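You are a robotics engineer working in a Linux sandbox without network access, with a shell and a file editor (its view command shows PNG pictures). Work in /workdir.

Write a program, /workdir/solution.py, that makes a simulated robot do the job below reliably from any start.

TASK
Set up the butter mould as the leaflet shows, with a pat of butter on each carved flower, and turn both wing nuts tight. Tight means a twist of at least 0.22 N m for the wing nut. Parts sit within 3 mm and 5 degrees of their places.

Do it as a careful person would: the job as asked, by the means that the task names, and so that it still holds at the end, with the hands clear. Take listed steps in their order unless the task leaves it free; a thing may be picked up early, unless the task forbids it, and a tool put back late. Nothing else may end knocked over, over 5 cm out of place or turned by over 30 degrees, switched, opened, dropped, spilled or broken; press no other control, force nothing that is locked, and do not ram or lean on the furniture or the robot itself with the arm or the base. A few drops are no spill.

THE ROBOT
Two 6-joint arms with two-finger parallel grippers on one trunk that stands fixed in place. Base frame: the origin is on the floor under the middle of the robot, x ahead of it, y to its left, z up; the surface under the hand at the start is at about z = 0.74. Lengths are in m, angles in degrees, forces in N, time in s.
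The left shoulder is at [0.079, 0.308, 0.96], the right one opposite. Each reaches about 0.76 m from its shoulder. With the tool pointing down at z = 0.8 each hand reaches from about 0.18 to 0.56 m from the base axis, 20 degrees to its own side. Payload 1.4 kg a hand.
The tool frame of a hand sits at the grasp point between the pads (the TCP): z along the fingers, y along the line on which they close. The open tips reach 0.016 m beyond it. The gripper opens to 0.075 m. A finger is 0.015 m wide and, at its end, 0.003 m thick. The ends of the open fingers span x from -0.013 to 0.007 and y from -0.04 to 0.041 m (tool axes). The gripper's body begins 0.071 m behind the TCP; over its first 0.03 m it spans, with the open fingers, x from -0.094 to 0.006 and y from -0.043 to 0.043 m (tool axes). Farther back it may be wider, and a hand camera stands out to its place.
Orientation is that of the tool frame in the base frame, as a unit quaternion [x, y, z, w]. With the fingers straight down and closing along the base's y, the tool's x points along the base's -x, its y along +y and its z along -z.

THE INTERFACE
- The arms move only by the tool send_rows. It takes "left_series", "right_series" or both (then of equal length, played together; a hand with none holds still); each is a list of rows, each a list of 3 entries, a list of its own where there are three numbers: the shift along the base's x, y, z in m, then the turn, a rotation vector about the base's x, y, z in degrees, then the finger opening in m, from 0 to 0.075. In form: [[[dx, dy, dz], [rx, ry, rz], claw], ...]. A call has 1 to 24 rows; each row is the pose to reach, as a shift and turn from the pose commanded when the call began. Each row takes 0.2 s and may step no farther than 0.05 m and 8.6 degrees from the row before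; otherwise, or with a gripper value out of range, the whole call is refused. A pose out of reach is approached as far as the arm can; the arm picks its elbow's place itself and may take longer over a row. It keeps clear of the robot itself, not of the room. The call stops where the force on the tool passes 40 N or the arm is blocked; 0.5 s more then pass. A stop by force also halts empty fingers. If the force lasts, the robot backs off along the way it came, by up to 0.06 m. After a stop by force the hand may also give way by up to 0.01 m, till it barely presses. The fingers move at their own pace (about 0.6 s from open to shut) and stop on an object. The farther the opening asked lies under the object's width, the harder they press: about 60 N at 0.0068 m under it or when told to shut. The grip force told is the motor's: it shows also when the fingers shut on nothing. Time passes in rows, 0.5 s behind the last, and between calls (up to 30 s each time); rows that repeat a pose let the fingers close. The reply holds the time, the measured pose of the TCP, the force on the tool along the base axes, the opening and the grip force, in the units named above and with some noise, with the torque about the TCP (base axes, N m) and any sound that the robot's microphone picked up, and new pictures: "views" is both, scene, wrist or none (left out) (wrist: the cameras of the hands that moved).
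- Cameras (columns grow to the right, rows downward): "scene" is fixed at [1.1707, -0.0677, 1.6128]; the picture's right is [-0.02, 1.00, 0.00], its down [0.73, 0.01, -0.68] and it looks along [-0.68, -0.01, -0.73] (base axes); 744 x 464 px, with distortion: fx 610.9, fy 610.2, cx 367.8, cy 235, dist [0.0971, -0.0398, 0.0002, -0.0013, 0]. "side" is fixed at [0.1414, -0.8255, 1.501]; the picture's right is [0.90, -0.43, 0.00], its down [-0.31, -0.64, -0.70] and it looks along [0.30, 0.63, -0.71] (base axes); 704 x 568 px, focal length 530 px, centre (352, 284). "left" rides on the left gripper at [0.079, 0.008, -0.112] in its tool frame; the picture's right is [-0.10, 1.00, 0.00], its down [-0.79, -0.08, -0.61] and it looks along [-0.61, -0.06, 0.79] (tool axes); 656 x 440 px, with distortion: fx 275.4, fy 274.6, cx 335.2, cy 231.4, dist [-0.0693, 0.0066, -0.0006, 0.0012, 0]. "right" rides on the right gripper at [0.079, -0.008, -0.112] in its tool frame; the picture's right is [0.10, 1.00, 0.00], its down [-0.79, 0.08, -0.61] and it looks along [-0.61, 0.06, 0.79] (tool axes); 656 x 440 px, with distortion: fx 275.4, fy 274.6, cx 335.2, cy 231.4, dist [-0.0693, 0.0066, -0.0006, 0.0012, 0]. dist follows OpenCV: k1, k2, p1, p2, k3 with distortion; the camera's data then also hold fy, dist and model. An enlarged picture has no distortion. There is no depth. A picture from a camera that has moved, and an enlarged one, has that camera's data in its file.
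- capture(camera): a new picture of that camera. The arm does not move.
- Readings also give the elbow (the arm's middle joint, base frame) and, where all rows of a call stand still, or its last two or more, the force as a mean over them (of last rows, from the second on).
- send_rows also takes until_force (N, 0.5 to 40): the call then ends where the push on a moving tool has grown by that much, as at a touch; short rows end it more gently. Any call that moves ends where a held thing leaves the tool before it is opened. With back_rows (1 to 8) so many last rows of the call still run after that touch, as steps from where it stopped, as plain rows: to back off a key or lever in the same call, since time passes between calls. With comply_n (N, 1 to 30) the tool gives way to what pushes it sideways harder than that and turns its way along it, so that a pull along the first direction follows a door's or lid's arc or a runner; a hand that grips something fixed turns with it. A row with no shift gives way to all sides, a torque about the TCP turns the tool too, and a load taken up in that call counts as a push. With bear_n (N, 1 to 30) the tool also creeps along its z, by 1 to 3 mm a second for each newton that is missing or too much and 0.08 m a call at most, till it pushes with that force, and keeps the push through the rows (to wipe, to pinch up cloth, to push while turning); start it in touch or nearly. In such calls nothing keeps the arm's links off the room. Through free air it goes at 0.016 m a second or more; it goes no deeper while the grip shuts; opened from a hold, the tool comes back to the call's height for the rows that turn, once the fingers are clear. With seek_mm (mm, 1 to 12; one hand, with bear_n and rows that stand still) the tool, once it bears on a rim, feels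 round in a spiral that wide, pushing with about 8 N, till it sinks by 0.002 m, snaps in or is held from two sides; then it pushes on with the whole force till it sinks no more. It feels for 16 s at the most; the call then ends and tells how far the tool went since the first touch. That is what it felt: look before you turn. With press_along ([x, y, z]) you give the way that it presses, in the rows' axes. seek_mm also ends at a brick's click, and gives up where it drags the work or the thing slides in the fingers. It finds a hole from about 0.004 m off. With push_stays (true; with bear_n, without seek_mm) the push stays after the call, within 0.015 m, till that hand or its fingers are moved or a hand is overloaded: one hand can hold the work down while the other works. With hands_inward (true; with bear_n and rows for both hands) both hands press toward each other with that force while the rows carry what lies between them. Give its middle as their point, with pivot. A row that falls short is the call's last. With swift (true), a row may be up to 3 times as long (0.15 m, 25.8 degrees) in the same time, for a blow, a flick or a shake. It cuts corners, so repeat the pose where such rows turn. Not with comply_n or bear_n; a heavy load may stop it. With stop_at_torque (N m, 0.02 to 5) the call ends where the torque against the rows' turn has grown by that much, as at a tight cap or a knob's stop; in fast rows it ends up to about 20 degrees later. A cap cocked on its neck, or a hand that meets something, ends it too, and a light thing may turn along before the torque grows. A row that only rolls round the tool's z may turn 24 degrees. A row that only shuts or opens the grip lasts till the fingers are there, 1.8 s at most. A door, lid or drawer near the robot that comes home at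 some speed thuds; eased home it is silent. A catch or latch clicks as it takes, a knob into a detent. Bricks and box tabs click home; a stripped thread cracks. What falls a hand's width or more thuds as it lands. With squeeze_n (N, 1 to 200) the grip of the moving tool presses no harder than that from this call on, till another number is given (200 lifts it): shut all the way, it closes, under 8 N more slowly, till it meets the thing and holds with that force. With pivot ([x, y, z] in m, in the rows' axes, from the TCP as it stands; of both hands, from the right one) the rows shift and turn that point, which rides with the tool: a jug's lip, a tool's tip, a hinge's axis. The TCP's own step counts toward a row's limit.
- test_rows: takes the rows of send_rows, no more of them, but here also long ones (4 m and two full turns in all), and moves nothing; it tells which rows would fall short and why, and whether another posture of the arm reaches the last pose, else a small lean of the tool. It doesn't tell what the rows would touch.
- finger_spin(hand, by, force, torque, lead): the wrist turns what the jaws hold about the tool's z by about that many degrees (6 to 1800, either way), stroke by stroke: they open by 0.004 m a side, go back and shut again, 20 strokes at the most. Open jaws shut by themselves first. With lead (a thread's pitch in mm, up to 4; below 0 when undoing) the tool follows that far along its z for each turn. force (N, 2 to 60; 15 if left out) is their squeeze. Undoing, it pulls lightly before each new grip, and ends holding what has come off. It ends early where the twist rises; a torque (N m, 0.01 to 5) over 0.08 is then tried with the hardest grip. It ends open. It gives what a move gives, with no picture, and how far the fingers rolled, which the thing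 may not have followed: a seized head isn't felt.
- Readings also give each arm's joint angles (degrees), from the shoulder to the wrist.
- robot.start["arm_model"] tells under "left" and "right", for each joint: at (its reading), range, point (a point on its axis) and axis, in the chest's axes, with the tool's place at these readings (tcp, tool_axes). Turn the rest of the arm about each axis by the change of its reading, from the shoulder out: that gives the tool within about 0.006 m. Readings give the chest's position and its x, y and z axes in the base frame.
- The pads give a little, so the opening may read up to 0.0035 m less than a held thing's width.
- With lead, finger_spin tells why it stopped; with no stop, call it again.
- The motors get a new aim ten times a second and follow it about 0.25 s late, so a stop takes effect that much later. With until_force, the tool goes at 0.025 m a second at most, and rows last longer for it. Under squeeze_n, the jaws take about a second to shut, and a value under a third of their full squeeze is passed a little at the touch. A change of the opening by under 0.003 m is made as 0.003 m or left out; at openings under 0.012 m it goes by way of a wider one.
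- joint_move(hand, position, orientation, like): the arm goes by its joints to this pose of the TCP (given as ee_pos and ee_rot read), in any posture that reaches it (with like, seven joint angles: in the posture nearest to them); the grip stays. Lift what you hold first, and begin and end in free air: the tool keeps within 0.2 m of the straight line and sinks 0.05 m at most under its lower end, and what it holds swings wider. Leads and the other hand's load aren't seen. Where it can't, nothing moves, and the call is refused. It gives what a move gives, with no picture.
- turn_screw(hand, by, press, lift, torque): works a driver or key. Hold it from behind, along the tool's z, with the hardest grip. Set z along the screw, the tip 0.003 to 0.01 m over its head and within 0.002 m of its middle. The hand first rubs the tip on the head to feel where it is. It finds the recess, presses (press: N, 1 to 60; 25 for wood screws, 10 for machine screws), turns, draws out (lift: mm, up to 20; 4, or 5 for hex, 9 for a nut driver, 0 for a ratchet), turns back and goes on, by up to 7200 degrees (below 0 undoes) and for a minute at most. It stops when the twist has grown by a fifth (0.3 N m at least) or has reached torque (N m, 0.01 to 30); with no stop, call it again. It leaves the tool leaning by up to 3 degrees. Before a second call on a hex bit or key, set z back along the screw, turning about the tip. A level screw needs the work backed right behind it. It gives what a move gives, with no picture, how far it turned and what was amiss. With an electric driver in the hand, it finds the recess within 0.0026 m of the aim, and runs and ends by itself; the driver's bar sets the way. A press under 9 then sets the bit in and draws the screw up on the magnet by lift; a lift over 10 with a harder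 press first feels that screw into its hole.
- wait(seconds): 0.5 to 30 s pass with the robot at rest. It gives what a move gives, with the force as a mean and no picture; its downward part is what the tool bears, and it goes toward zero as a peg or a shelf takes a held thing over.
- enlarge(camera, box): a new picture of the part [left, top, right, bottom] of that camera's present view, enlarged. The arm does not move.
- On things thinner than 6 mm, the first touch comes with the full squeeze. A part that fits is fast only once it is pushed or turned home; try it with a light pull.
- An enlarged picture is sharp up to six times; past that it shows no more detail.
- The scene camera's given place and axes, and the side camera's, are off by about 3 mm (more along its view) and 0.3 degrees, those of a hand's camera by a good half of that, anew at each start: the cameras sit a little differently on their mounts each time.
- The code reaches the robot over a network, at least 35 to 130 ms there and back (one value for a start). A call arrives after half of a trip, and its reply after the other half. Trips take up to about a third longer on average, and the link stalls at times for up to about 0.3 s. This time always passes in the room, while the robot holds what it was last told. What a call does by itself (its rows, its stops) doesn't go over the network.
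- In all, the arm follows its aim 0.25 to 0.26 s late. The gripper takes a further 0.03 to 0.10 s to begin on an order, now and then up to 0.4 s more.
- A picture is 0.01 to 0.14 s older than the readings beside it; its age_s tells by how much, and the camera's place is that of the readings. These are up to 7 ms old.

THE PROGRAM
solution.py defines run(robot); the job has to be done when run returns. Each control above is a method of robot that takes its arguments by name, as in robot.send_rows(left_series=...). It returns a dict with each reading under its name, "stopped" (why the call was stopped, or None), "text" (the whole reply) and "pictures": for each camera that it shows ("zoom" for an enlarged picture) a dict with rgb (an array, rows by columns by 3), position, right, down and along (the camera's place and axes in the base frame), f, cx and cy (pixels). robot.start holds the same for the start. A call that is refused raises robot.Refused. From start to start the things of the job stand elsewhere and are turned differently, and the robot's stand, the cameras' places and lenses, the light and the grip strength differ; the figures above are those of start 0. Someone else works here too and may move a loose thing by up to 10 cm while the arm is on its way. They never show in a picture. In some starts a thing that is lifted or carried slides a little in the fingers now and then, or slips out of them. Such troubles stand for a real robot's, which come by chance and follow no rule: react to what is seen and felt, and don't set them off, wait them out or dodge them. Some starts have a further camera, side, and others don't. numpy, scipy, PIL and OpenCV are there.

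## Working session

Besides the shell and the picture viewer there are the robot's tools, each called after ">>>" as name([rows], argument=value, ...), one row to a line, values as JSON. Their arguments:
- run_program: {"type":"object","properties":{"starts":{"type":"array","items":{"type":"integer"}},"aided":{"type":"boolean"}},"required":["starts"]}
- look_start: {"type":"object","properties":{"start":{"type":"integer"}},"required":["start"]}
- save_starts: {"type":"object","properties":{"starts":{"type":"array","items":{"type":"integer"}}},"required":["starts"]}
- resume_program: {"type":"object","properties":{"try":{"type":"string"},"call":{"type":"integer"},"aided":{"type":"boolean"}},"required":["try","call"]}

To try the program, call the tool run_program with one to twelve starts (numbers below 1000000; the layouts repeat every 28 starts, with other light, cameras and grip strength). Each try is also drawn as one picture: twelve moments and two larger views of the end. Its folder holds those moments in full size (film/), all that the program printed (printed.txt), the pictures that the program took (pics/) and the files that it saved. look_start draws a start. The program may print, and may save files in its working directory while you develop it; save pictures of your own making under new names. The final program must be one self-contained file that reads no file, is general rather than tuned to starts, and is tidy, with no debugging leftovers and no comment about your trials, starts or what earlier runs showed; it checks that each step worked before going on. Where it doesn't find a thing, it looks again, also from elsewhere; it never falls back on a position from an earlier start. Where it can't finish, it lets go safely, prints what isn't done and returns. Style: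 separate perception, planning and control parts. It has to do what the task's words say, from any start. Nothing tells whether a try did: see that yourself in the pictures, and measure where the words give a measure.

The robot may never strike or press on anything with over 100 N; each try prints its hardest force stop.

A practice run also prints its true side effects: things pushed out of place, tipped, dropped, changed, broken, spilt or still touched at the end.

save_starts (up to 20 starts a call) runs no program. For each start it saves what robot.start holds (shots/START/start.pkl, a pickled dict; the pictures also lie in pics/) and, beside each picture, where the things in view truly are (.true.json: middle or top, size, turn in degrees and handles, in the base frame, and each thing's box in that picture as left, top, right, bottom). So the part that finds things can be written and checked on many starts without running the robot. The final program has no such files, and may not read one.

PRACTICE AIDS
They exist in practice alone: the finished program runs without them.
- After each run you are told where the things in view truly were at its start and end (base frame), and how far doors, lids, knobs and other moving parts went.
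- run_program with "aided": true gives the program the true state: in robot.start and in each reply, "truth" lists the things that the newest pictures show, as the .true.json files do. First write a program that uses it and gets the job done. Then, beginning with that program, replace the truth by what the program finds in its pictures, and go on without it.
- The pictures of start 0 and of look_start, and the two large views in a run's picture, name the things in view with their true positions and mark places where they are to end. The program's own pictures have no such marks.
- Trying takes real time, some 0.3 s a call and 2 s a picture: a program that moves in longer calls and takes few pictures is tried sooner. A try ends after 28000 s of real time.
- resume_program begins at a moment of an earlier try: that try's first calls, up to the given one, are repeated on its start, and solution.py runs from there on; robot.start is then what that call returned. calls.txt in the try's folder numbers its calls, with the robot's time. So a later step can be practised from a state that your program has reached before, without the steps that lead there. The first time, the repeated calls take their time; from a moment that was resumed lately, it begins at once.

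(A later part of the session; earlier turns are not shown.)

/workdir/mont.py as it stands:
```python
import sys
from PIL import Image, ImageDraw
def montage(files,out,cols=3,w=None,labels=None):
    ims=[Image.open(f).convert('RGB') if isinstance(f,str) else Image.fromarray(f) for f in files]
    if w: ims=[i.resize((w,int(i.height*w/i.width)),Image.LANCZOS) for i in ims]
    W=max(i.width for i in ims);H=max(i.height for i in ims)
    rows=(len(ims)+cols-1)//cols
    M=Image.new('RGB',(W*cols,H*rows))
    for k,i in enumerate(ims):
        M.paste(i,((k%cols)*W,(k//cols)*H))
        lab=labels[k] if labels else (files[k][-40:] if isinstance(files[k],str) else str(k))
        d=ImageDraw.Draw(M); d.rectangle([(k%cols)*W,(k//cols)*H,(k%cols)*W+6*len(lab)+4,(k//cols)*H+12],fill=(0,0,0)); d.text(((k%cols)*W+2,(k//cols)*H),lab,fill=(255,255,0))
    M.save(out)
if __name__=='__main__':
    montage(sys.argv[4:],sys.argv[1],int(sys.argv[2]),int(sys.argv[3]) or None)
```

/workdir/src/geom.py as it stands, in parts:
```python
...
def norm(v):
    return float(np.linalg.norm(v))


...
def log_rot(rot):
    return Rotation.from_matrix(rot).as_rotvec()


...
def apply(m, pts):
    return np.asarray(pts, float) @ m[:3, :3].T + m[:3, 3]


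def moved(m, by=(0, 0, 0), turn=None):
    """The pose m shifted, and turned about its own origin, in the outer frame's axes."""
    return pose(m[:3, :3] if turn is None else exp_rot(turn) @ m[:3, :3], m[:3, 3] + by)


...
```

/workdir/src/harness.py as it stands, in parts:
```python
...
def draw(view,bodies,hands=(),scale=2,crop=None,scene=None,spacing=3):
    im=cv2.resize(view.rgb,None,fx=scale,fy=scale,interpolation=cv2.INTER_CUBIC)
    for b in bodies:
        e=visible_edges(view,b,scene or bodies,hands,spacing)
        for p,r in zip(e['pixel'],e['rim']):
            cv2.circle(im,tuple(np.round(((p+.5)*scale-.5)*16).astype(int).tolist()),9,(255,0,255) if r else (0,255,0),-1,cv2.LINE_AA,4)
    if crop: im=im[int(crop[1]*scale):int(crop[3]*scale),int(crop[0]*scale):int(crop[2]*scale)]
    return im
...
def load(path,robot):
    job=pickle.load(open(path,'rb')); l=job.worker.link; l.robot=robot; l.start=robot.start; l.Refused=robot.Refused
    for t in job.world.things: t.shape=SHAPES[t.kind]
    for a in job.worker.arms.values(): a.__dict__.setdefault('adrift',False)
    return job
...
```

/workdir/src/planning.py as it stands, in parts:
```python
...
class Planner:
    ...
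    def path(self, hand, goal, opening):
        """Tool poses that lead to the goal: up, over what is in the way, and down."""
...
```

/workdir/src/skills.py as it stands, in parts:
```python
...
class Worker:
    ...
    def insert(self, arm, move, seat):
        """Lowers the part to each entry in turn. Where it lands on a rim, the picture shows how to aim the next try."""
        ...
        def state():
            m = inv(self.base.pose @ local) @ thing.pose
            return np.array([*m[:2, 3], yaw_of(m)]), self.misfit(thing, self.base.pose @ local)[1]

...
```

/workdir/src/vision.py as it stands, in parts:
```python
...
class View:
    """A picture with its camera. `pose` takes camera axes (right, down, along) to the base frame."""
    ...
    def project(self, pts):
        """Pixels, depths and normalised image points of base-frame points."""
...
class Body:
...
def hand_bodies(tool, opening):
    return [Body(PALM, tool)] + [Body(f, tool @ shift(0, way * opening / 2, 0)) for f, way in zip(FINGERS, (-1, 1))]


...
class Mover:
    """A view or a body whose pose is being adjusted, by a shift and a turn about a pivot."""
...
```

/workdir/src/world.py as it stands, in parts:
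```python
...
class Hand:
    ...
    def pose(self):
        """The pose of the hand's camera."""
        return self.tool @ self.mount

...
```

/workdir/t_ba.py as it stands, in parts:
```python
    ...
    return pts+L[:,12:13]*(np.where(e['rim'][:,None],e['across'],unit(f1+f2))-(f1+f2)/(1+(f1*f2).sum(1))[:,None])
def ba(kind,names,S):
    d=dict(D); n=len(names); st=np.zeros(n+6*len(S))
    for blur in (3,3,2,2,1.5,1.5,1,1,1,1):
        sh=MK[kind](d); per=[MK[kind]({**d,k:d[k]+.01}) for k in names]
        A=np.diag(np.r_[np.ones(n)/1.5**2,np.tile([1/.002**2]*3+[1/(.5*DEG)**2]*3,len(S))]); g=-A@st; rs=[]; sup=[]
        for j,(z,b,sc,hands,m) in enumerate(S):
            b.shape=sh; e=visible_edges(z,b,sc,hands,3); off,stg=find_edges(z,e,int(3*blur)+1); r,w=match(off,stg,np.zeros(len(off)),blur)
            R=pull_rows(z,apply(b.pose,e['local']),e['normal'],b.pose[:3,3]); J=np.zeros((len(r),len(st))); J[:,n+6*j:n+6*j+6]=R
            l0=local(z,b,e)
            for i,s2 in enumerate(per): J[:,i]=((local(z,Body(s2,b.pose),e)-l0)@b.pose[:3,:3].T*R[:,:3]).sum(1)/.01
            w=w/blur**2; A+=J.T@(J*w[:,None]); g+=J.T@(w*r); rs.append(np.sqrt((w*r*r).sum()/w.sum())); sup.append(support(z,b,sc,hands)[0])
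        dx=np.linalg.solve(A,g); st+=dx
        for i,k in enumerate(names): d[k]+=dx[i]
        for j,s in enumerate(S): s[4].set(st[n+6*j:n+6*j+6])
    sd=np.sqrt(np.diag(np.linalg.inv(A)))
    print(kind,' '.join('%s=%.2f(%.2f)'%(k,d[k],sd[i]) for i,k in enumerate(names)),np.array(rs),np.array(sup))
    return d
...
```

>>> resume_program(try="011_start3", call=77, aided=true)

```text
start 3: the program ran to its end; ended at 515 s after 110 calls; force stops 0; side effects: bm side0 is still touched; picture: runs/019_start3/film.png
truly, at the start (base frame, m): mould base middle [0.481, -0.015, 0.8], turned -87.0 degrees; long side middle [0.375, 0.405, 0.776], turned -9.0 degrees; long side middle [0.367, 0.355, 0.776], turned -9.0 degrees; cross board middle [0.36, 0.306, 0.773], turned -9.0 degrees; cross board middle [0.352, 0.256, 0.773], turned -9.0 degrees; cross board middle [0.345, 0.207, 0.773], turned -9.0 degrees; carved plate middle [0.542, 0.42, 0.746], turned -51.0 degrees; butter pat middle [0.366, -0.286, 0.762], turned -1.0 degrees; pressing block middle [0.528, 0.28, 0.756], turned -10.0 degrees; carved plate middle [0.518, -0.24, 0.746], turned 33.0 degrees; butter pat middle [0.365, -0.372, 0.762], turned -1.0 degrees; pressing block middle [0.595, -0.492, 0.756], turned -109.0 degrees; press bar middle [0.259, -0.282, 0.747], turned -98.0 degrees; wing nut middle [0.358, 0.015, 0.749], turned 55.0 degrees; wing nut middle [0.284, 0.021, 0.749], turned -166.0 degrees; board stand middle [0.36, 0.306, 0.75], turned -99.0 degrees
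truly, at the end (base frame, m): mould base middle [0.374, -0.015, 0.8], turned -81.0 degrees; long side middle [0.345, -0.019, 0.808], turned -81.0 degrees; long side middle [0.367, 0.355, 0.776], turned -9.0 degrees; cross board middle [0.36, 0.306, 0.773], turned -9.0 degrees; cross board middle [0.352, 0.256, 0.773], turned -9.0 degrees; cross board middle [0.345, 0.207, 0.773], turned -9.0 degrees; carved plate middle [0.368, 0.023, 0.77], turned -81.0 degrees; butter pat middle [0.366, -0.286, 0.762], turned -1.0 degrees; pressing block middle [0.528, 0.28, 0.756], turned -10.0 degrees; carved plate middle [0.381, -0.054, 0.77], turned 100.0 degrees; butter pat middle [0.365, -0.372, 0.762], turned -1.0 degrees; pressing block middle [0.595, -0.492, 0.756], turned -109.0 degrees; press bar middle [0.259, -0.282, 0.747], turned -98.0 degrees; wing nut middle [0.497, -0.363, 0.749], turned -159.0 degrees; wing nut middle [0.482, -0.463, 0.749], turned -41.0 degrees; little fir middle [0.33, -0.64, 0.767], turned -90.0 degrees
-1.0 1.0
trial 0 [-0.8 0.7 0.2] -0.3 | [-2.5 -4.8 17.1][1.2 0.7 -0.2] T z35 t2 | [-2.1 -4.7 17.4][0.1 0.4 -0.4] T z36 t1 | [0.1 -5.7 17.4][0.6 0.2 -0.2] T z36 t1 | [1.5 -5.9 18.2][0.7 -0.4 -0.4] T z36 t1 | [3.2 -5.7 18.4][1.5 -0.7 0.0] T z36 t1
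trial 1 [-0.8 0.7 0.2] -0.3 | [-6.7 0.1 0.1][4.5 2.3 -0.3] T z19 t5 | [0.4 0.1 -0.7][0.1 0.0 -0.1] T z18 t0
trial 2 [-0.2 -0.1 -0.7] -0.3 | [-5.8 0.4 -0.9][0.1 2.3 -0.3] T z18 t3 | [0.5 0.5 -1.1][0.1 -0.2 -0.3] T z18 t0
trial 3 [-0.2 -0.1 -0.7] -0.3 | [-7.8 0.3 -0.8][4.4 2.6 -0.0] T z18 t5 | [1.1 0.2 -1.0][0.1 -0.3 -0.2] T z18 t0
trial 4 [-1.2 -0.3 0.0] 0.2 | [-7.3 0.8 -0.7][0.2 2.3 0.0] T z19 t2 | [0.1 0.2 -0.6][0.2 -0.4 0.1] T z18 t0
trial 5 [-1.2 -0.3 0.0] 0.2 | [-6.6 0.3 0.2][4.3 2.1 0.0] T z19 t5 | [0.2 0.6 -0.9][0.4 -0.1 -0.0] T z18 t0
trial 6 [0.3 0.6 0.9] -0.1 | [-5.5 0.5 0.7][0.0 2.3 -0.1] T z20 t3 | [0.4 0.5 -0.3][0.2 -0.0 -0.1] T z19 t1
trial 7 [0.3 0.6 0.9] -0.1 | [-4.5 0.6 2.0][4.8 1.8 0.0] T z21 t5 | [0.7 0.8 -0.6][0.2 0.1 -0.3] T z18 t1
trial 8 [0.4 0.5 -0.4] -0.2 | [-6.4 0.5 -0.9][0.2 2.3 -0.2] T z18 t3 | [1.9 0.4 -1.1][0.0 -0.1 -0.1] T z18 t1
trial 9 [0.4 0.5 -0.4] -0.2 | [-6.0 0.2 -0.3][4.6 2.2 -0.1] T z19 t5 | [1.2 0.3 -1.4][0.0 -0.0 -0.1] T z18 t1
trial 10 [1.4 -0.5 -0.4] -0.4 | [-2.9 1.1 4.5][0.4 1.8 -0.5] T z24 t2 | [-5.3 0.9 -1.3][-0.4 2.1 -0.3] T z18 t3 | [2.3 0.9 -1.1][0.5 -0.1 -0.3] T z18 t1
trial 11 [1.4 -0.5 -0.4] -0.4 | [-2.1 1.5 4.8][4.4 1.8 -0.4] T z24 t5 | [-5.8 0.3 -1.3][3.9 2.2 -0.2] T z18 t5 | [2.7 0.8 -1.0][0.5 0.1 -0.3] T z18 t1
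trial 12 [0.3 -0.1 0.5] 0.3 | [-5.9 0.4 -0.7][0.3 2.4 0.2] T z19 t3 | [2.1 0.5 -1.3][0.4 -0.4 0.0] T z18 t1
trial 13 [0.3 -0.1 0.5] 0.3 | [-5.6 0.3 -0.3][4.6 2.4 0.1] T z20 t6 | [2.7 -0.1 -1.5][0.1 -0.3 0.2] T z18 t1
trial 14 [0.6 -0.3 -0.8] -0.4 | [-5.3 0.7 -1.8][0.5 2.3 -0.4] T z18 t4 | [3.5 0.9 -1.2][0.4 -0.3 -0.2] T z18 t1
trial 15 [0.6 -0.3 -0.8] -0.4 | [-5.7 0.3 -0.8][4.8 2.2 -0.2] T z19 t6 | [3.5 0.8 -1.2][0.2 -0.5 -0.2] T z18 t1
trial 16 [1.3 -0.7 0.3] 0.1 | [-4.9 0.8 -0.8][0.5 2.2 -0.1] T z19 t4 | [3.2 0.7 -1.0][0.4 -0.5 0.1] T z18 t1
trial 17 [1.3 -0.7 0.3] 0.1 | [-5.8 0.4 -0.6][4.7 2.1 0.2] T z19 t6 | [3.3 0.4 -1.6][0.2 -0.1 0.1] T z18 t2
trial 18 [0.7 0.5 -0.6] -0.2 | [-5.0 0.4 -1.7][0.1 2.1 -0.2] T z18 t4 | [3.3 0.9 -1.7][0.1 -0.4 -0.2] T z18 t1
trial 19 [0.7 0.5 -0.6] -0.2 | [-5.0 -0.0 -1.1][4.4 2.1 -0.1] T z19 t6 | [3.4 0.9 -1.7][0.1 -0.3 -0.2] T z18 t1
```

```bash
cd /workdir; cat > t_but.py <<'E'
import sys; sys.path.insert(0,'src')
from harness import *
R='runs/014_start3/'
L={l['n']:l for l in pickle.load(open(R+'look.pkl','rb'))}
for n in (167,168,171,172,173,174,175,185,186,187,188,189):
    r=pickle.load(open(R+'rec/%03d.pkl'%n,'rb'))[2]; l=L[n]
    base=[p for k,p,s,h in l['things'] if k=='base'][0]
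    for k,p,s,h in l['things']:
        if k=='butter pat' and (h or n<170):
            c=apply(p,UP*.014); t=min((t for t in r['truth'] if t['name']==k),key=lambda t:norm(t['centre']-c))
            print(n,'est',c/MM,'true',np.array(t['centre'])/MM,t['tilt'],t['yaw'],t['size'],'| in base est',apply(inv(base),c)/MM,'true',apply(inv(base),t['centre'])/MM,'cam',apply(inv(base),l['cam'][:3,3])/MM)
print([(k,apply(inv(base),p[:3,3])/MM,log_rot((inv(base)@p)[:3,:3])/DEG) for k,p,s,h in l['things'] if k in('cross board','long side')])
E
python t_but.py
```

```text
167 est [ 366.  -286.4  761.1] true [ 366. -286.  762.] 0 -1.0 [0.064, 0.044, 0.028] | in base est [267.3 -52.4  20.8] true [266.9 -52.3  21.7] cam [ 256.4 -152.4  194.4]
167 est [ 364.5 -372.5  761.9] true [ 365. -372.  762.] 0 -1.0 [0.064, 0.044, 0.028] | in base est [351.9 -68.   21.5] true [351.5 -67.5  21.6] cam [ 256.4 -152.4  194.4]
168 est [ 366.  -286.3  761.1] true [ 366. -286.  762.] 0 -1.0 [0.064, 0.044, 0.028] | in base est [267.2 -52.4  20.8] true [266.9 -52.3  21.7] cam [ 256.  -152.3  156.6]
168 est [ 364.5 -372.5  761.8] true [ 365. -372.  762.] 0 -1.0 [0.064, 0.044, 0.028] | in base est [351.9 -68.   21.4] true [351.5 -67.5  21.6] cam [ 256.  -152.3  156.6]
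171 est [ 366.4 -286.2  788.7] true [ 364. -286.  792.] 0 -1.0 [0.064, 0.044, 0.028] | in base est [267.1 -52.1  48.3] true [266.5 -54.4  51.7] cam [ 253.8 -155.2  167.8]
172 est [364.4  24.1 850.4] true [365.  21. 854.] 3 99.0 [0.064, 0.044, 0.028] | in base est [-39.2  -3.2 110.3] true [-36.1  -3.1 113.9] cam [ 60.    4.7 233.8]
173 est [365.4  24.9 839.6] true [366.  22. 843.] 3 100.0 [0.064, 0.044, 0.028] | in base est [-39.9  -2.   99.5] true [-36.9  -2.  102.9] cam [ 59.    6.8 223.1]
174 est [366.5  23.8 830.6] true [367.  20. 834.] 3 100.0 [0.064, 0.044, 0.028] | in base est [-38.6  -1.1  90.4] true [-34.8  -1.3  93.9] cam [ 61.1   8.  213.6]
175 est [368.8  25.1 822.4] true [370.  21. 826.] 3 99.0 [0.064, 0.044, 0.028] | in base est [-39.5   1.4  82.3] true [-35.3   1.9  85.9] cam [ 60.2   9.7 205.9]
185 est [ 364.7 -372.1  787.2] true [ 363. -372.  790.] 0 -1.0 [0.064, 0.044, 0.028] | in base est [351.6 -67.8  46.8] true [351.3 -69.5  49.6] cam [ 340.6 -171.8  166.4]
186 est [379.4 -54.5 850.8] true [380. -58. 855.] 3 99.0 [0.064, 0.044, 0.028] | in base est [ 40.8  -1.4 110.7] true [ 44.3  -1.4 114.8] cam [140.7   5.9 234.6]
187 est [381.1 -54.4 839.3] true [382. -58. 843.] 3 99.0 [0.064, 0.044, 0.028] | in base est [40.9  0.4 99.2] true [ 44.7   0.6 102.9] cam [140.2   8.3 223.8]
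188 est [380.2 -55.1 829.2] true [381. -59. 834.] 3 99.0 [0.064, 0.044, 0.028] | in base est [41.5 -0.6 89. ] true [45.5 -0.5 93.8] cam [139.8   9.  214.4]
189 est [381.7 -51.9 821.6] true [383. -56. 826.] 3 100.0 [0.064, 0.044, 0.028] | in base est [38.6  1.4 81.4] true [42.8  2.  85.9] cam [138.3   9.9 206.2]
[('long side', array([ -0.2, -28.8,  17.7]), array([ 0. ,  0.1, -0.1])), ('long side', array([-0.1, 29.3, 17.4]), array([-0.1,  0.2,  0.3])), ('cross board', array([-0.7,  0.4, 24. ]), array([ 0.2,  0.1, 90.2])), ('cross board', array([-78.7,   0.2,  24. ]), array([-0. ,  0. , 90.3])), ('cross board', array([77.9,  0.4, 23.9]), array([ 0.2,  0.1, 90.2]))]
```

```bash
cd /workdir; cat > t_but2.py <<'E'
from t_ba import *
import t_ba
R='runs/014_start3/'
L={l['n']:l for l in pickle.load(open(R+'look.pkl','rb'))}
ims=[]
for ns in ((167,168,179,180),(171,172,173,174,185,186,187)):
    S=[]
    for n in ns:
        r=pickle.load(open(R+'rec/%03d.pkl'%n,'rb'))[2]; l=L[n]; v=View(r['pictures'][l['arm']]); v.pose=l['cam']
        sc=[Body(SHAPES[k],p.copy()) for k,p,s,h in l['things']]
        for b,(k,p,s,h) in zip(sc,l['things']):
            if k=='butter pat' and (h or (len(ns)==4 and s[1]>80 and p[1,3]<-.2)):
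                c=apply(p,UP*.014); t=min((t for t in r['truth'] if t['name']==k),key=lambda t:norm(t['centre']-c))
                b.pose=moved(p,t['centre']-c); S.append((v,b,sc,hand_bodies(l['tool'],l['width']),Mover(b,b.pose[:3,3])))
    ba('butter pat','ux uy uz ur'.split(),S,.0004,3)
    for z,b,sc,hands,m in S[1:4]: 
        print(m.state[:3]/MM,m.state[3:]/DEG)
        c=z.project(apply(b.pose,UP*.014))[0]; ims.append(draw(z,[b],hands,4,scene=sc,spacing=4,crop=(max(0,c[0]-65),max(0,c[1]-80),c[0]+65,c[1]+80)))
montage(ims,'v/a.png',3)
E
sed -i 's/def ba(kind,names,S):/def ba(kind,names,S,sp=.002,sr=.5):/; s/\[1\/.002\*\*2\]\*3+\[1\/(.5\*DEG)\*\*2\]\*3/[1\/sp**2]*3+[1\/(sr*DEG)**2]*3/' t_ba.py; python t_but2.py
```

```text
butter pat ux=31.83(0.27) uy=22.12(0.10) uz=27.52(0.36) ur=2.04(0.63) [0.24 0.31 0.49 0.29 0.28] [1.   1.   0.97 0.99 1.  ]
[ 0.07 -0.01 -0.19] [ 0.73 -1.01  0.2 ]
[-0.3  -0.73  0.22] [-0.24 -0.96 -0.21]
[-0.2  -0.14 -0.02] [ 0.49 -1.82 -0.37]
butter pat ux=31.91(0.53) uy=21.20(0.14) uz=28.93(0.34) ur=4.52(1.03) [0.46 0.49 0.44 0.45 0.45 0.74 0.5 ] [0.97 0.91 0.93 0.93 0.96 0.88 0.84]
[-0.18 -0.01 -0.08] [-0.15  0.45  0.28]
[ 0.   -0.08  0.  ] [-0.04  0.18  0.18]
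[-0.08  0.57  0.07] [-0.34  0.65  0.55]
```

View /workdir/v/a.png

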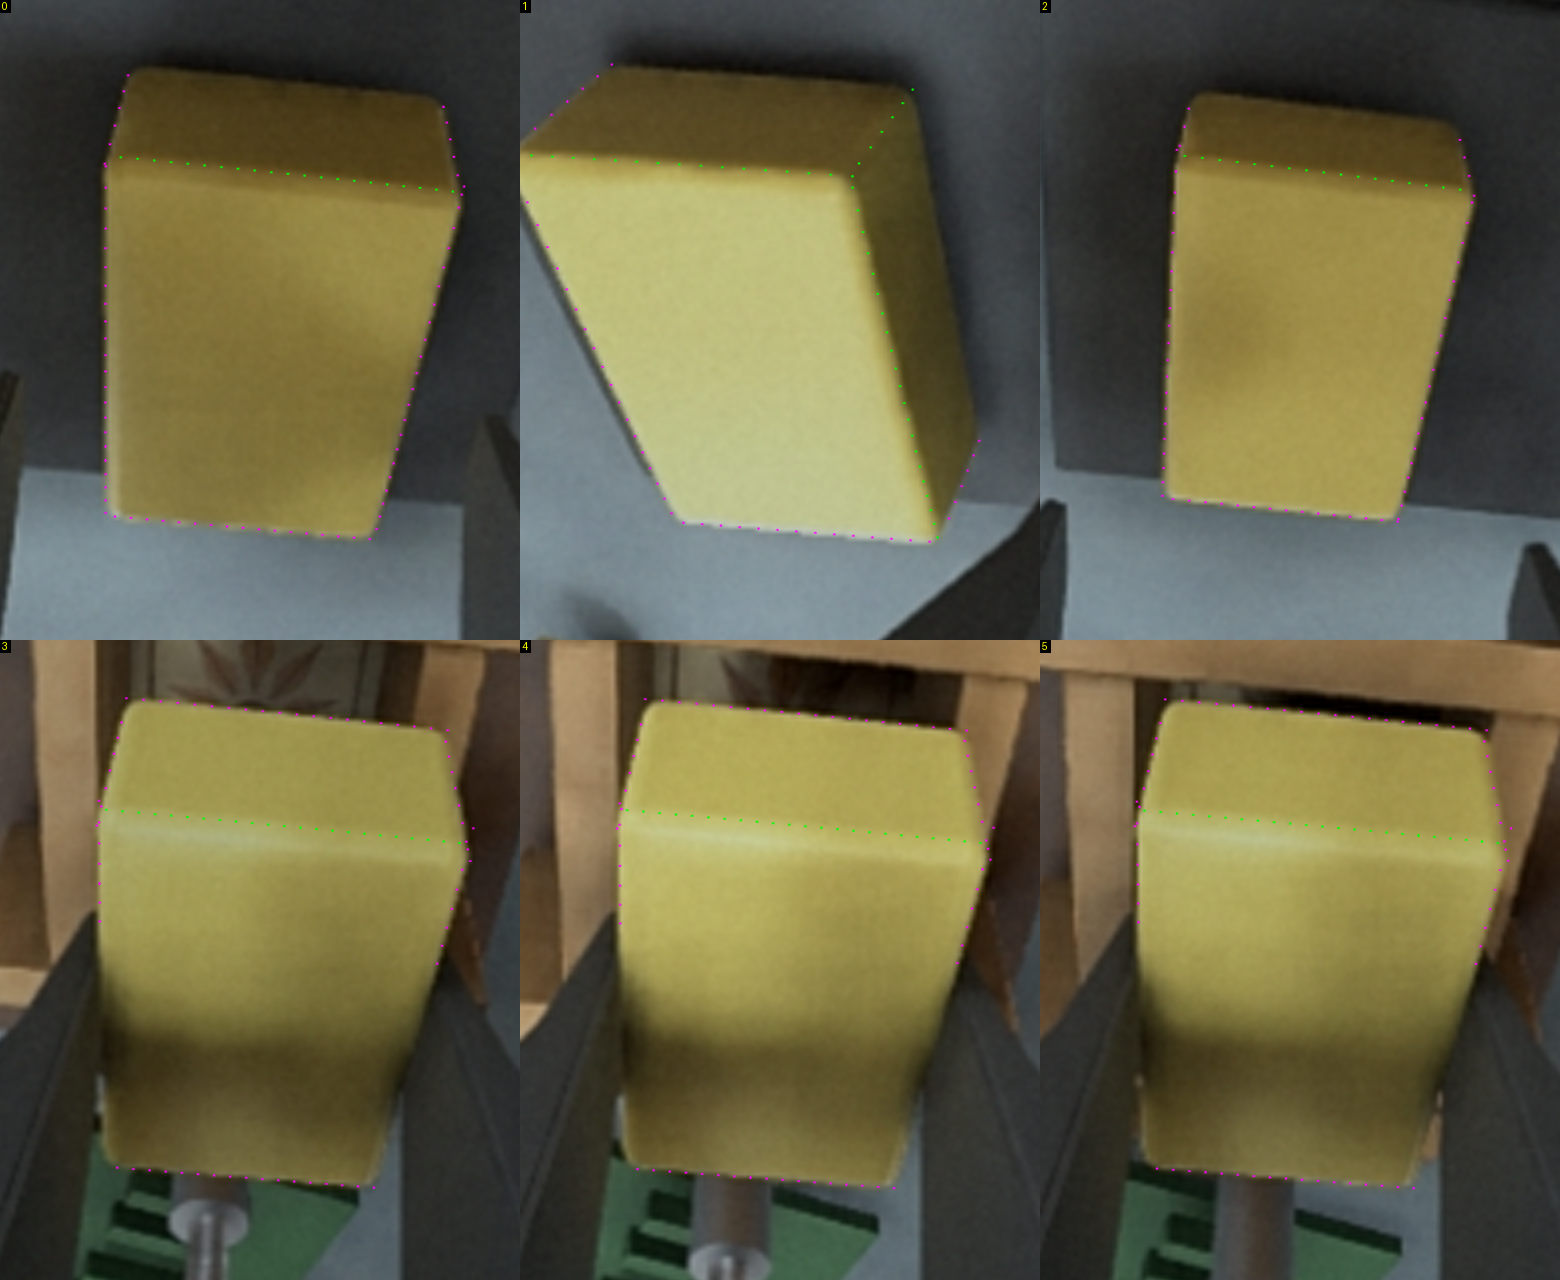

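```bash
cd /workdir; ls; wc -l src/*.py; cat src/geom.py src/shapes.py
```

```text
dev.py
lay.py
mont.py
pics
runs
shots
solution.py
src
start0
t_ba.py
t_but.py
t_but2.py
t_col.py
t_dim.py
t_dims.py
t_err.py
t_fing.py
t_fing2.py
t_fit.py
t_go.py
t_kin.py
t_look.py
t_noise.py
t_plan.py
topdown.py
v
  124 src/control.py
   51 src/explore.py
   88 src/geom.py
  122 src/harness.py
   51 src/job.py
   70 src/kin.py
  330 src/planning.py
  207 src/shapes.py
  207 src/skills.py
  289 src/vision.py
  322 src/world.py
 1861 total
import math

import cv2
import numpy as np
from scipy.spatial.transform import Rotation

# ---------------------------------------------------------------- geometry

UP = np.array([0.0, 0.0, 1.0])
MM = 0.001
DEG = math.pi / 180


def unit(v):
    v = np.asarray(v, float)
    return v / (np.linalg.norm(v, axis=-1, keepdims=True) + 1e-12)


def norm(v):
    return float(np.linalg.norm(v))


def exp_rot(v):
    return cv2.Rodrigues(np.asarray(v, float).reshape(3, 1))[0]


def log_rot(rot):
    return Rotation.from_matrix(rot).as_rotvec()


def rot_x(a):
    return exp_rot([a, 0, 0])


def rot_y(a):
    return exp_rot([0, a, 0])


def rot_z(a):
    return exp_rot([0, 0, a])


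def pose(rot=None, pos=(0, 0, 0)):
    m = np.eye(4)
    if rot is not None:
        m[:3, :3] = rot
    m[:3, 3] = pos
    return m


def shift(x, y, z):
    return pose(None, (x, y, z))


def inv(m):
    return pose(m[:3, :3].T, -m[:3, :3].T @ m[:3, 3])


def apply(m, pts):
    return np.asarray(pts, float) @ m[:3, :3].T + m[:3, 3]


def moved(m, by=(0, 0, 0), turn=None):
    """The pose m shifted, and turned about its own origin, in the outer frame's axes."""
    return pose(m[:3, :3] if turn is None else exp_rot(turn) @ m[:3, :3], m[:3, 3] + by)


def pose_gap(a, b):
    """Shift and turn that take pose a to pose b."""
    return b[:3, 3] - a[:3, 3], log_rot(b[:3, :3] @ a[:3, :3].T)


def yaw_of(m):
    return math.atan2(m[1, 0], m[0, 0])


def wrap(a, period=2 * math.pi):
    return (a + period / 2) % period - period / 2


def dots(path, spacing):
    path = np.array(path, float)
    return np.vstack([np.linspace(a, b, int(norm(b - a) / spacing) + 2)[:-1] for a, b in zip(path, path[1:])] + [path[-1]])


def tool_rot(heading, lean):
    """Fingers closing level, leaning from straight down toward `heading` (away from the camera)."""
    return rot_z(heading) @ rot_y(math.pi - lean)
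from geom import *
from scipy.spatial import ConvexHull


class Shape:
    """A part as the cameras see it: edges, upright cylinders, and convex solids that hide things. Built in mm."""

    def __init__(self, name, size):
        self.name, self.size = name, np.array(size) * MM
        self.lines, self.rods, self.solids = [], [], []

    def line(self, a, b, face1, face2, rounding=0.0, weight=1.0):
        self.lines.append([*np.multiply(a, MM), *np.multiply(b, MM), *face1, *face2, rounding * MM, weight])

    def prism(self, outline, low, high, rot=np.eye(3), rounding=0.0, ribs=True, inward=False, ends=(1, 1), weight=1.0):
        """Edges of an anticlockwise outline drawn out along z (of the frame rot); inward makes it a hollow."""
        pts = np.column_stack([outline, np.zeros(len(outline))])
        ahead = np.roll(pts, -1, 0)
        sides = unit(np.cross(ahead - pts, UP)) * (-1 if inward else 1)
        for i, (a, b) in enumerate(zip(pts, ahead)):
            for z, way, end in ((low, -1, ends[0]), (high, 1, ends[1])):
                if end:
                    self.line(rot @ (a + UP * z), rot @ (b + UP * z), rot @ sides[i], rot @ UP * way * np.sign(end),
                              rounding if end > 0 else 0, weight * abs(end))
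            if ribs:
                bulges = np.cross(sides[i - 1], sides[i])[2] > 0 and not inward
                self.line(rot @ (a + UP * low), rot @ (a + UP * high), rot @ sides[i - 1], rot @ sides[i],
                          rounding if bulges else 0, weight)

    def solid(self, corners):
        corners = np.array(corners, float) * MM
        self.solids.append((np.unique(ConvexHull(corners).equations.round(6), axis=0), corners))

    def block(self, xs, ys, zs):
        self.solid([(x, y, z) for x in xs for y in ys for z in zs])

    def rod(self, x, radius, low, high, rounding=0.0, ends=(-1, 1), weight=1.0):
        self.prism(circle(x, radius), low, high, rounding=rounding, ribs=False, ends=ends, weight=weight)
        self.rods.append([x * MM, radius * MM, low * MM, high * MM, weight])
        self.solid([(*p, z) for p in circle(x, radius, 8) for z in (low, high)])

    def done(self):
        self.lines, self.rods = np.array(self.lines).reshape(-1, 14), np.array(self.rods).reshape(-1, 5)
        self.corners = np.vstack([c for _, c in self.solids])
        rim = np.vstack([self.corners, *(dots(line.reshape(2, 3), 0.012) for line in self.lines[:, :6])])
        self.rim = rim[np.unique(np.rint(rim / 0.006), axis=0, return_index=True)[1]]
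        return self


def circle(x, radius, count=20):
    a = (np.arange(count) + 0.5) * 2 * math.pi / count
    radius = radius * 2 / (1 + math.cos(math.pi / count))
    return np.column_stack([x + radius * np.cos(a), radius * np.sin(a)])


def rectangle(half_x, half_y, y=0.0):
    return [(-half_x, y - half_y), (half_x, y - half_y), (half_x, y + half_y), (-half_x, y + half_y)]


STANDING = rot_x(math.pi / 2)
D = dict(bx=137, by=62, bz=24, gx=98.5, gy=29, gw=5.4, gd=6, px=39, pd=20, pr=3, ph=5, sx=118, sr=8, sh=73, tr=3.6, th=96,
         lx=98, lz=56, ls=78, lw=5.45, ld=28, lf=0.0, lr=1.15, lt=5, cx=50, cz=50, cs=29, cw=5.5, cd=23, cf=0.0,
         qx=33, qy=23, qz=12, qb=3.3, ux=32, uy=22, uz=28, ur=2, kx=33, ky=23, kz=10.5, kr=10.2, kh=32, kb=1.4,
         ax=135, ay=14, az=14, ah=5.5, ar=1.3, nr=9, nh=12, nt=1.8, nb=4,
         w0x=8, w0z=2.4, w1x=16.9, w1z=5.3, w2x=23, w2z=16.4, w3x=19.8, w3z=23, w4x=13.4, w4z=23, w5x=7.9, w5z=12.1,
         rx=122, ry=55, rz=8, rl=20, rh=20, ri=6, ro=12)


def make_base(d=D):
    s = Shape("base", (274, 124, 120))
    s.prism(rectangle(d['bx'], d['by']), 2, d['bz'])
    s.block((-d['bx'], d['bx']), (-d['by'], d['by']), (2, d['bz'] - d['gd']))
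    top = (d['bz'] - d['gd'], d['bz'])
    s.block((-d['bx'], d['bx']), (d['gw'] - d['gy'], d['gy'] - d['gw']), top)
    for way in (-1, 1):
        s.block((-d['bx'], d['bx']), (way * (d['gy'] + d['gw']), way * d['by']), top)
        s.block((way * d['gx'], way * d['bx']), (-d['by'], d['by']), top)
        s.prism(rectangle(d['gx'], d['gw'], way * d['gy']), *top, ribs=False, inward=True, ends=(0, 1))
        s.rod(way * d['sx'], d['sr'], d['bz'], d['bz'] + d['sh'])
        s.rod(way * d['sx'], d['tr'], d['bz'] + d['sh'], d['bz'] + d['th'], rounding=1, ends=(0, 1))
        for peg in (-d['pd'], d['pd']):
            s.rod(way * d['px'] + peg, d['pr'], d['bz'], d['bz'] + d['ph'], rounding=1.5)
    return s.done()


def make_board(name, half, height, slots, width, depth, flare, from_top, d):
    s = Shape(name, (2 * half, 10, height))
    edge, floor = (height, height - depth) if from_top else (0, depth)
    notched = [p for x in slots for p in ((x - width - flare, edge), (x - width, floor), (x + width, floor),
                                          (x + width + flare, edge))]
    outline = [(-half, edge), *notched, (half, edge), (half, height - edge), (-half, height - edge)]
    t = d['lt']
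    s.prism(outline[::-1] if from_top else outline, -t, t, STANDING, rounding=d['lr'])
    s.block((-half, half), (-t, t), (floor, height - edge))
    walls = [-half, *(x + w for x in slots for w in (-width - flare / 2, width + flare / 2)), half]
    for span in zip(walls[::2], walls[1::2]):
        s.block(span, (-t, t), (floor, edge))
    return s.done()


def make_long(d=D):
    return make_board("long side", d['lx'], d['lz'], (-d['ls'], 0, d['ls']), d['lw'], d['ld'], d['lf'], True, d)


def make_cross(d=D):
    return make_board("cross board", d['cx'], d['cz'], (-d['cs'], d['cs']), d['cw'], d['cd'], d['cf'], False, d)


def make_box(name, x, y, z, rounding):
    s = Shape(name, (2 * x, 2 * y, z))
    s.prism(rectangle(x, y), 0, z, rounding=rounding)
    s.block((-x, x), (-y, y), (0, z))
    return s


def make_plate(d=D):
    return make_box("carved plate", d['qx'], d['qy'], d['qz'], 0).done()


def make_butter(d=D):
    return make_box("butter pat", d['ux'], d['uy'], d['uz'], d['ur']).done()


def make_block(d=D):
    s = make_box("pressing block", d['kx'], d['ky'], d['kz'], d['kb'])
    s.rod(0, d['kr'], d['kz'], d['kh'], rounding=d['kb'])
    return s.done()


def make_bar(d=D):
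    s = make_box("press bar", d['ax'], d['ay'], d['az'], d['ar'])
    for way in (-1, 1):
        s.prism(circle(way * d['sx'], d['ah']), 0, d['az'], ribs=False, inward=True)
    return s.done()


def make_nut(d=D):
    s = Shape("wing nut", (46, 18, 23))
    s.rod(0, d['nr'], 0, d['nh'], ends=(1, 1))
    s.prism(circle(0, d['nb']), 0, d['nh'], ribs=False, inward=True)
    wing = np.array([(d[f'w{i}x'], d[f'w{i}z']) for i in range(6)])
    for outline in (wing, (wing * [-1, 1])[::-1]):
        s.prism(outline, -d['nt'], d['nt'], STANDING, rounding=0.4)
        s.solid([(x, y, z) for x, z in outline for y in (-d['nt'], d['nt'])])
    return s.done()


def make_rack(d=D):
    s = make_box("board stand", d['rx'], d['ry'], d['rz'], 1)
    for x in range(-100, 101, 50):
        for way in (-1, 1):
            span = sorted((x + way * d['ri'], x + way * d['ro']))
            s.prism([(span[0], -d['rl']), (span[1], -d['rl']), (span[1], d['rl']), (span[0], d['rl'])], d['rz'], d['rh'],
                    rounding=1, ends=(0, 1), weight=0.3)
            s.block(span, (-d['rl'], d['rl']), (d['rz'], d['rh']))
    return s.done()


def make_slate(d=D):
    return make_box("slate", 90, 50, 8, 0.5).done()


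def make_leaflet():
    s = Shape("leaflet", (420, 193, 265))
    slope, front = math.radians(30), -94
    tilt = rot_x(-slope)
    s.prism([(-210, 0), (210, 0), (210, 304), (-210, 304)], -1.5, 1.5, tilt @ STANDING)
    s.lines = [[*np.add(row[:3], [0, front * MM, 0]), *np.add(row[3:6], [0, front * MM, 0]), *row[6:]] for row in s.lines]
    for low in range(0, 304, 38):
        s.solid([tilt @ (x, y, z) + (0, front, 0) for x in (-210, 210) for y in (-1.5, 1.5) for z in (low, low + 38)])
    s.prism(rectangle(210, 96), 0, 2, ribs=False, ends=(0, 1))
    s.block((-210, 210), (-96, 96), (0, 2))
    return s.done()


FINGER_BACK = np.array([(2.5, 16), (-5.7, 15), (-8.5, 12), (-12.1, 8), (-16.6, 3), (-20.8, -3), (-26.5, -12), (-34.1, -24),
                        (-56, -40), (-80, -45), (-94, -50), (-94, -70)])
FINGER_FRONT = np.array([(6.0, 3.0, 12), (6.2, 3.9, 6), (6.4, 5.1, -2), (6.6, 6.2, -10), (6.8, 8.7, -18), (7.0, 12, -26),
                         (7.2, 15, -34), (7.2, 26, -52), (7.2, 26, -70)])


def make_finger(way):
    s = Shape("finger", (0, 0, 0))
    back = [(x, 0, z) for x, z in FINGER_BACK]
    front = [(x, way * y, z) for x, y, z in FINGER_FRONT]
    for a, b in zip(back[:7], back[1:]):
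        s.line(a, b, (0, -way, 0), (-0.7, 0, 0.7))
    for a, b in zip(front[:6], front[1:]):
        s.line(a, b, (1, 0, 0), (0, way, 0))
    s.line((5, 0, 16), (5, way * 2, 16), (1, 0, 0), (0, 0, 1), weight=3)
    s.solid([(5, 0, 16), (5, way * 2, 16), (6.6, 0, -12), (-26, way * 6, -12), *back[1:7], *front[:4]])
    s.solid([(6.6, 0, -12), (7.2, 0, -70), (-26, way * 6, -12), (-70, way * 26, -60), (-70, 0, -60), back[6], *front[3:]])
    return s.done()


def make_palm():
    s = Shape("palm", (0, 0, 0))
    s.block((-94, 7), (-55, 55), (-105, -55))
    s.block((-76, -12), (-32, 32), (-190, -105))
    return s.done()


MAKE = {"mould base": make_base, "long side": make_long, "cross board": make_cross, "carved plate": make_plate,
        "butter pat": make_butter, "pressing block": make_block, "press bar": make_bar, "wing nut": make_nut,
        "board stand": make_rack, "butter slate": make_slate, "leaflet": make_leaflet}
FINGERS = (make_finger(-1), make_finger(1))
PALM = make_palm()
```

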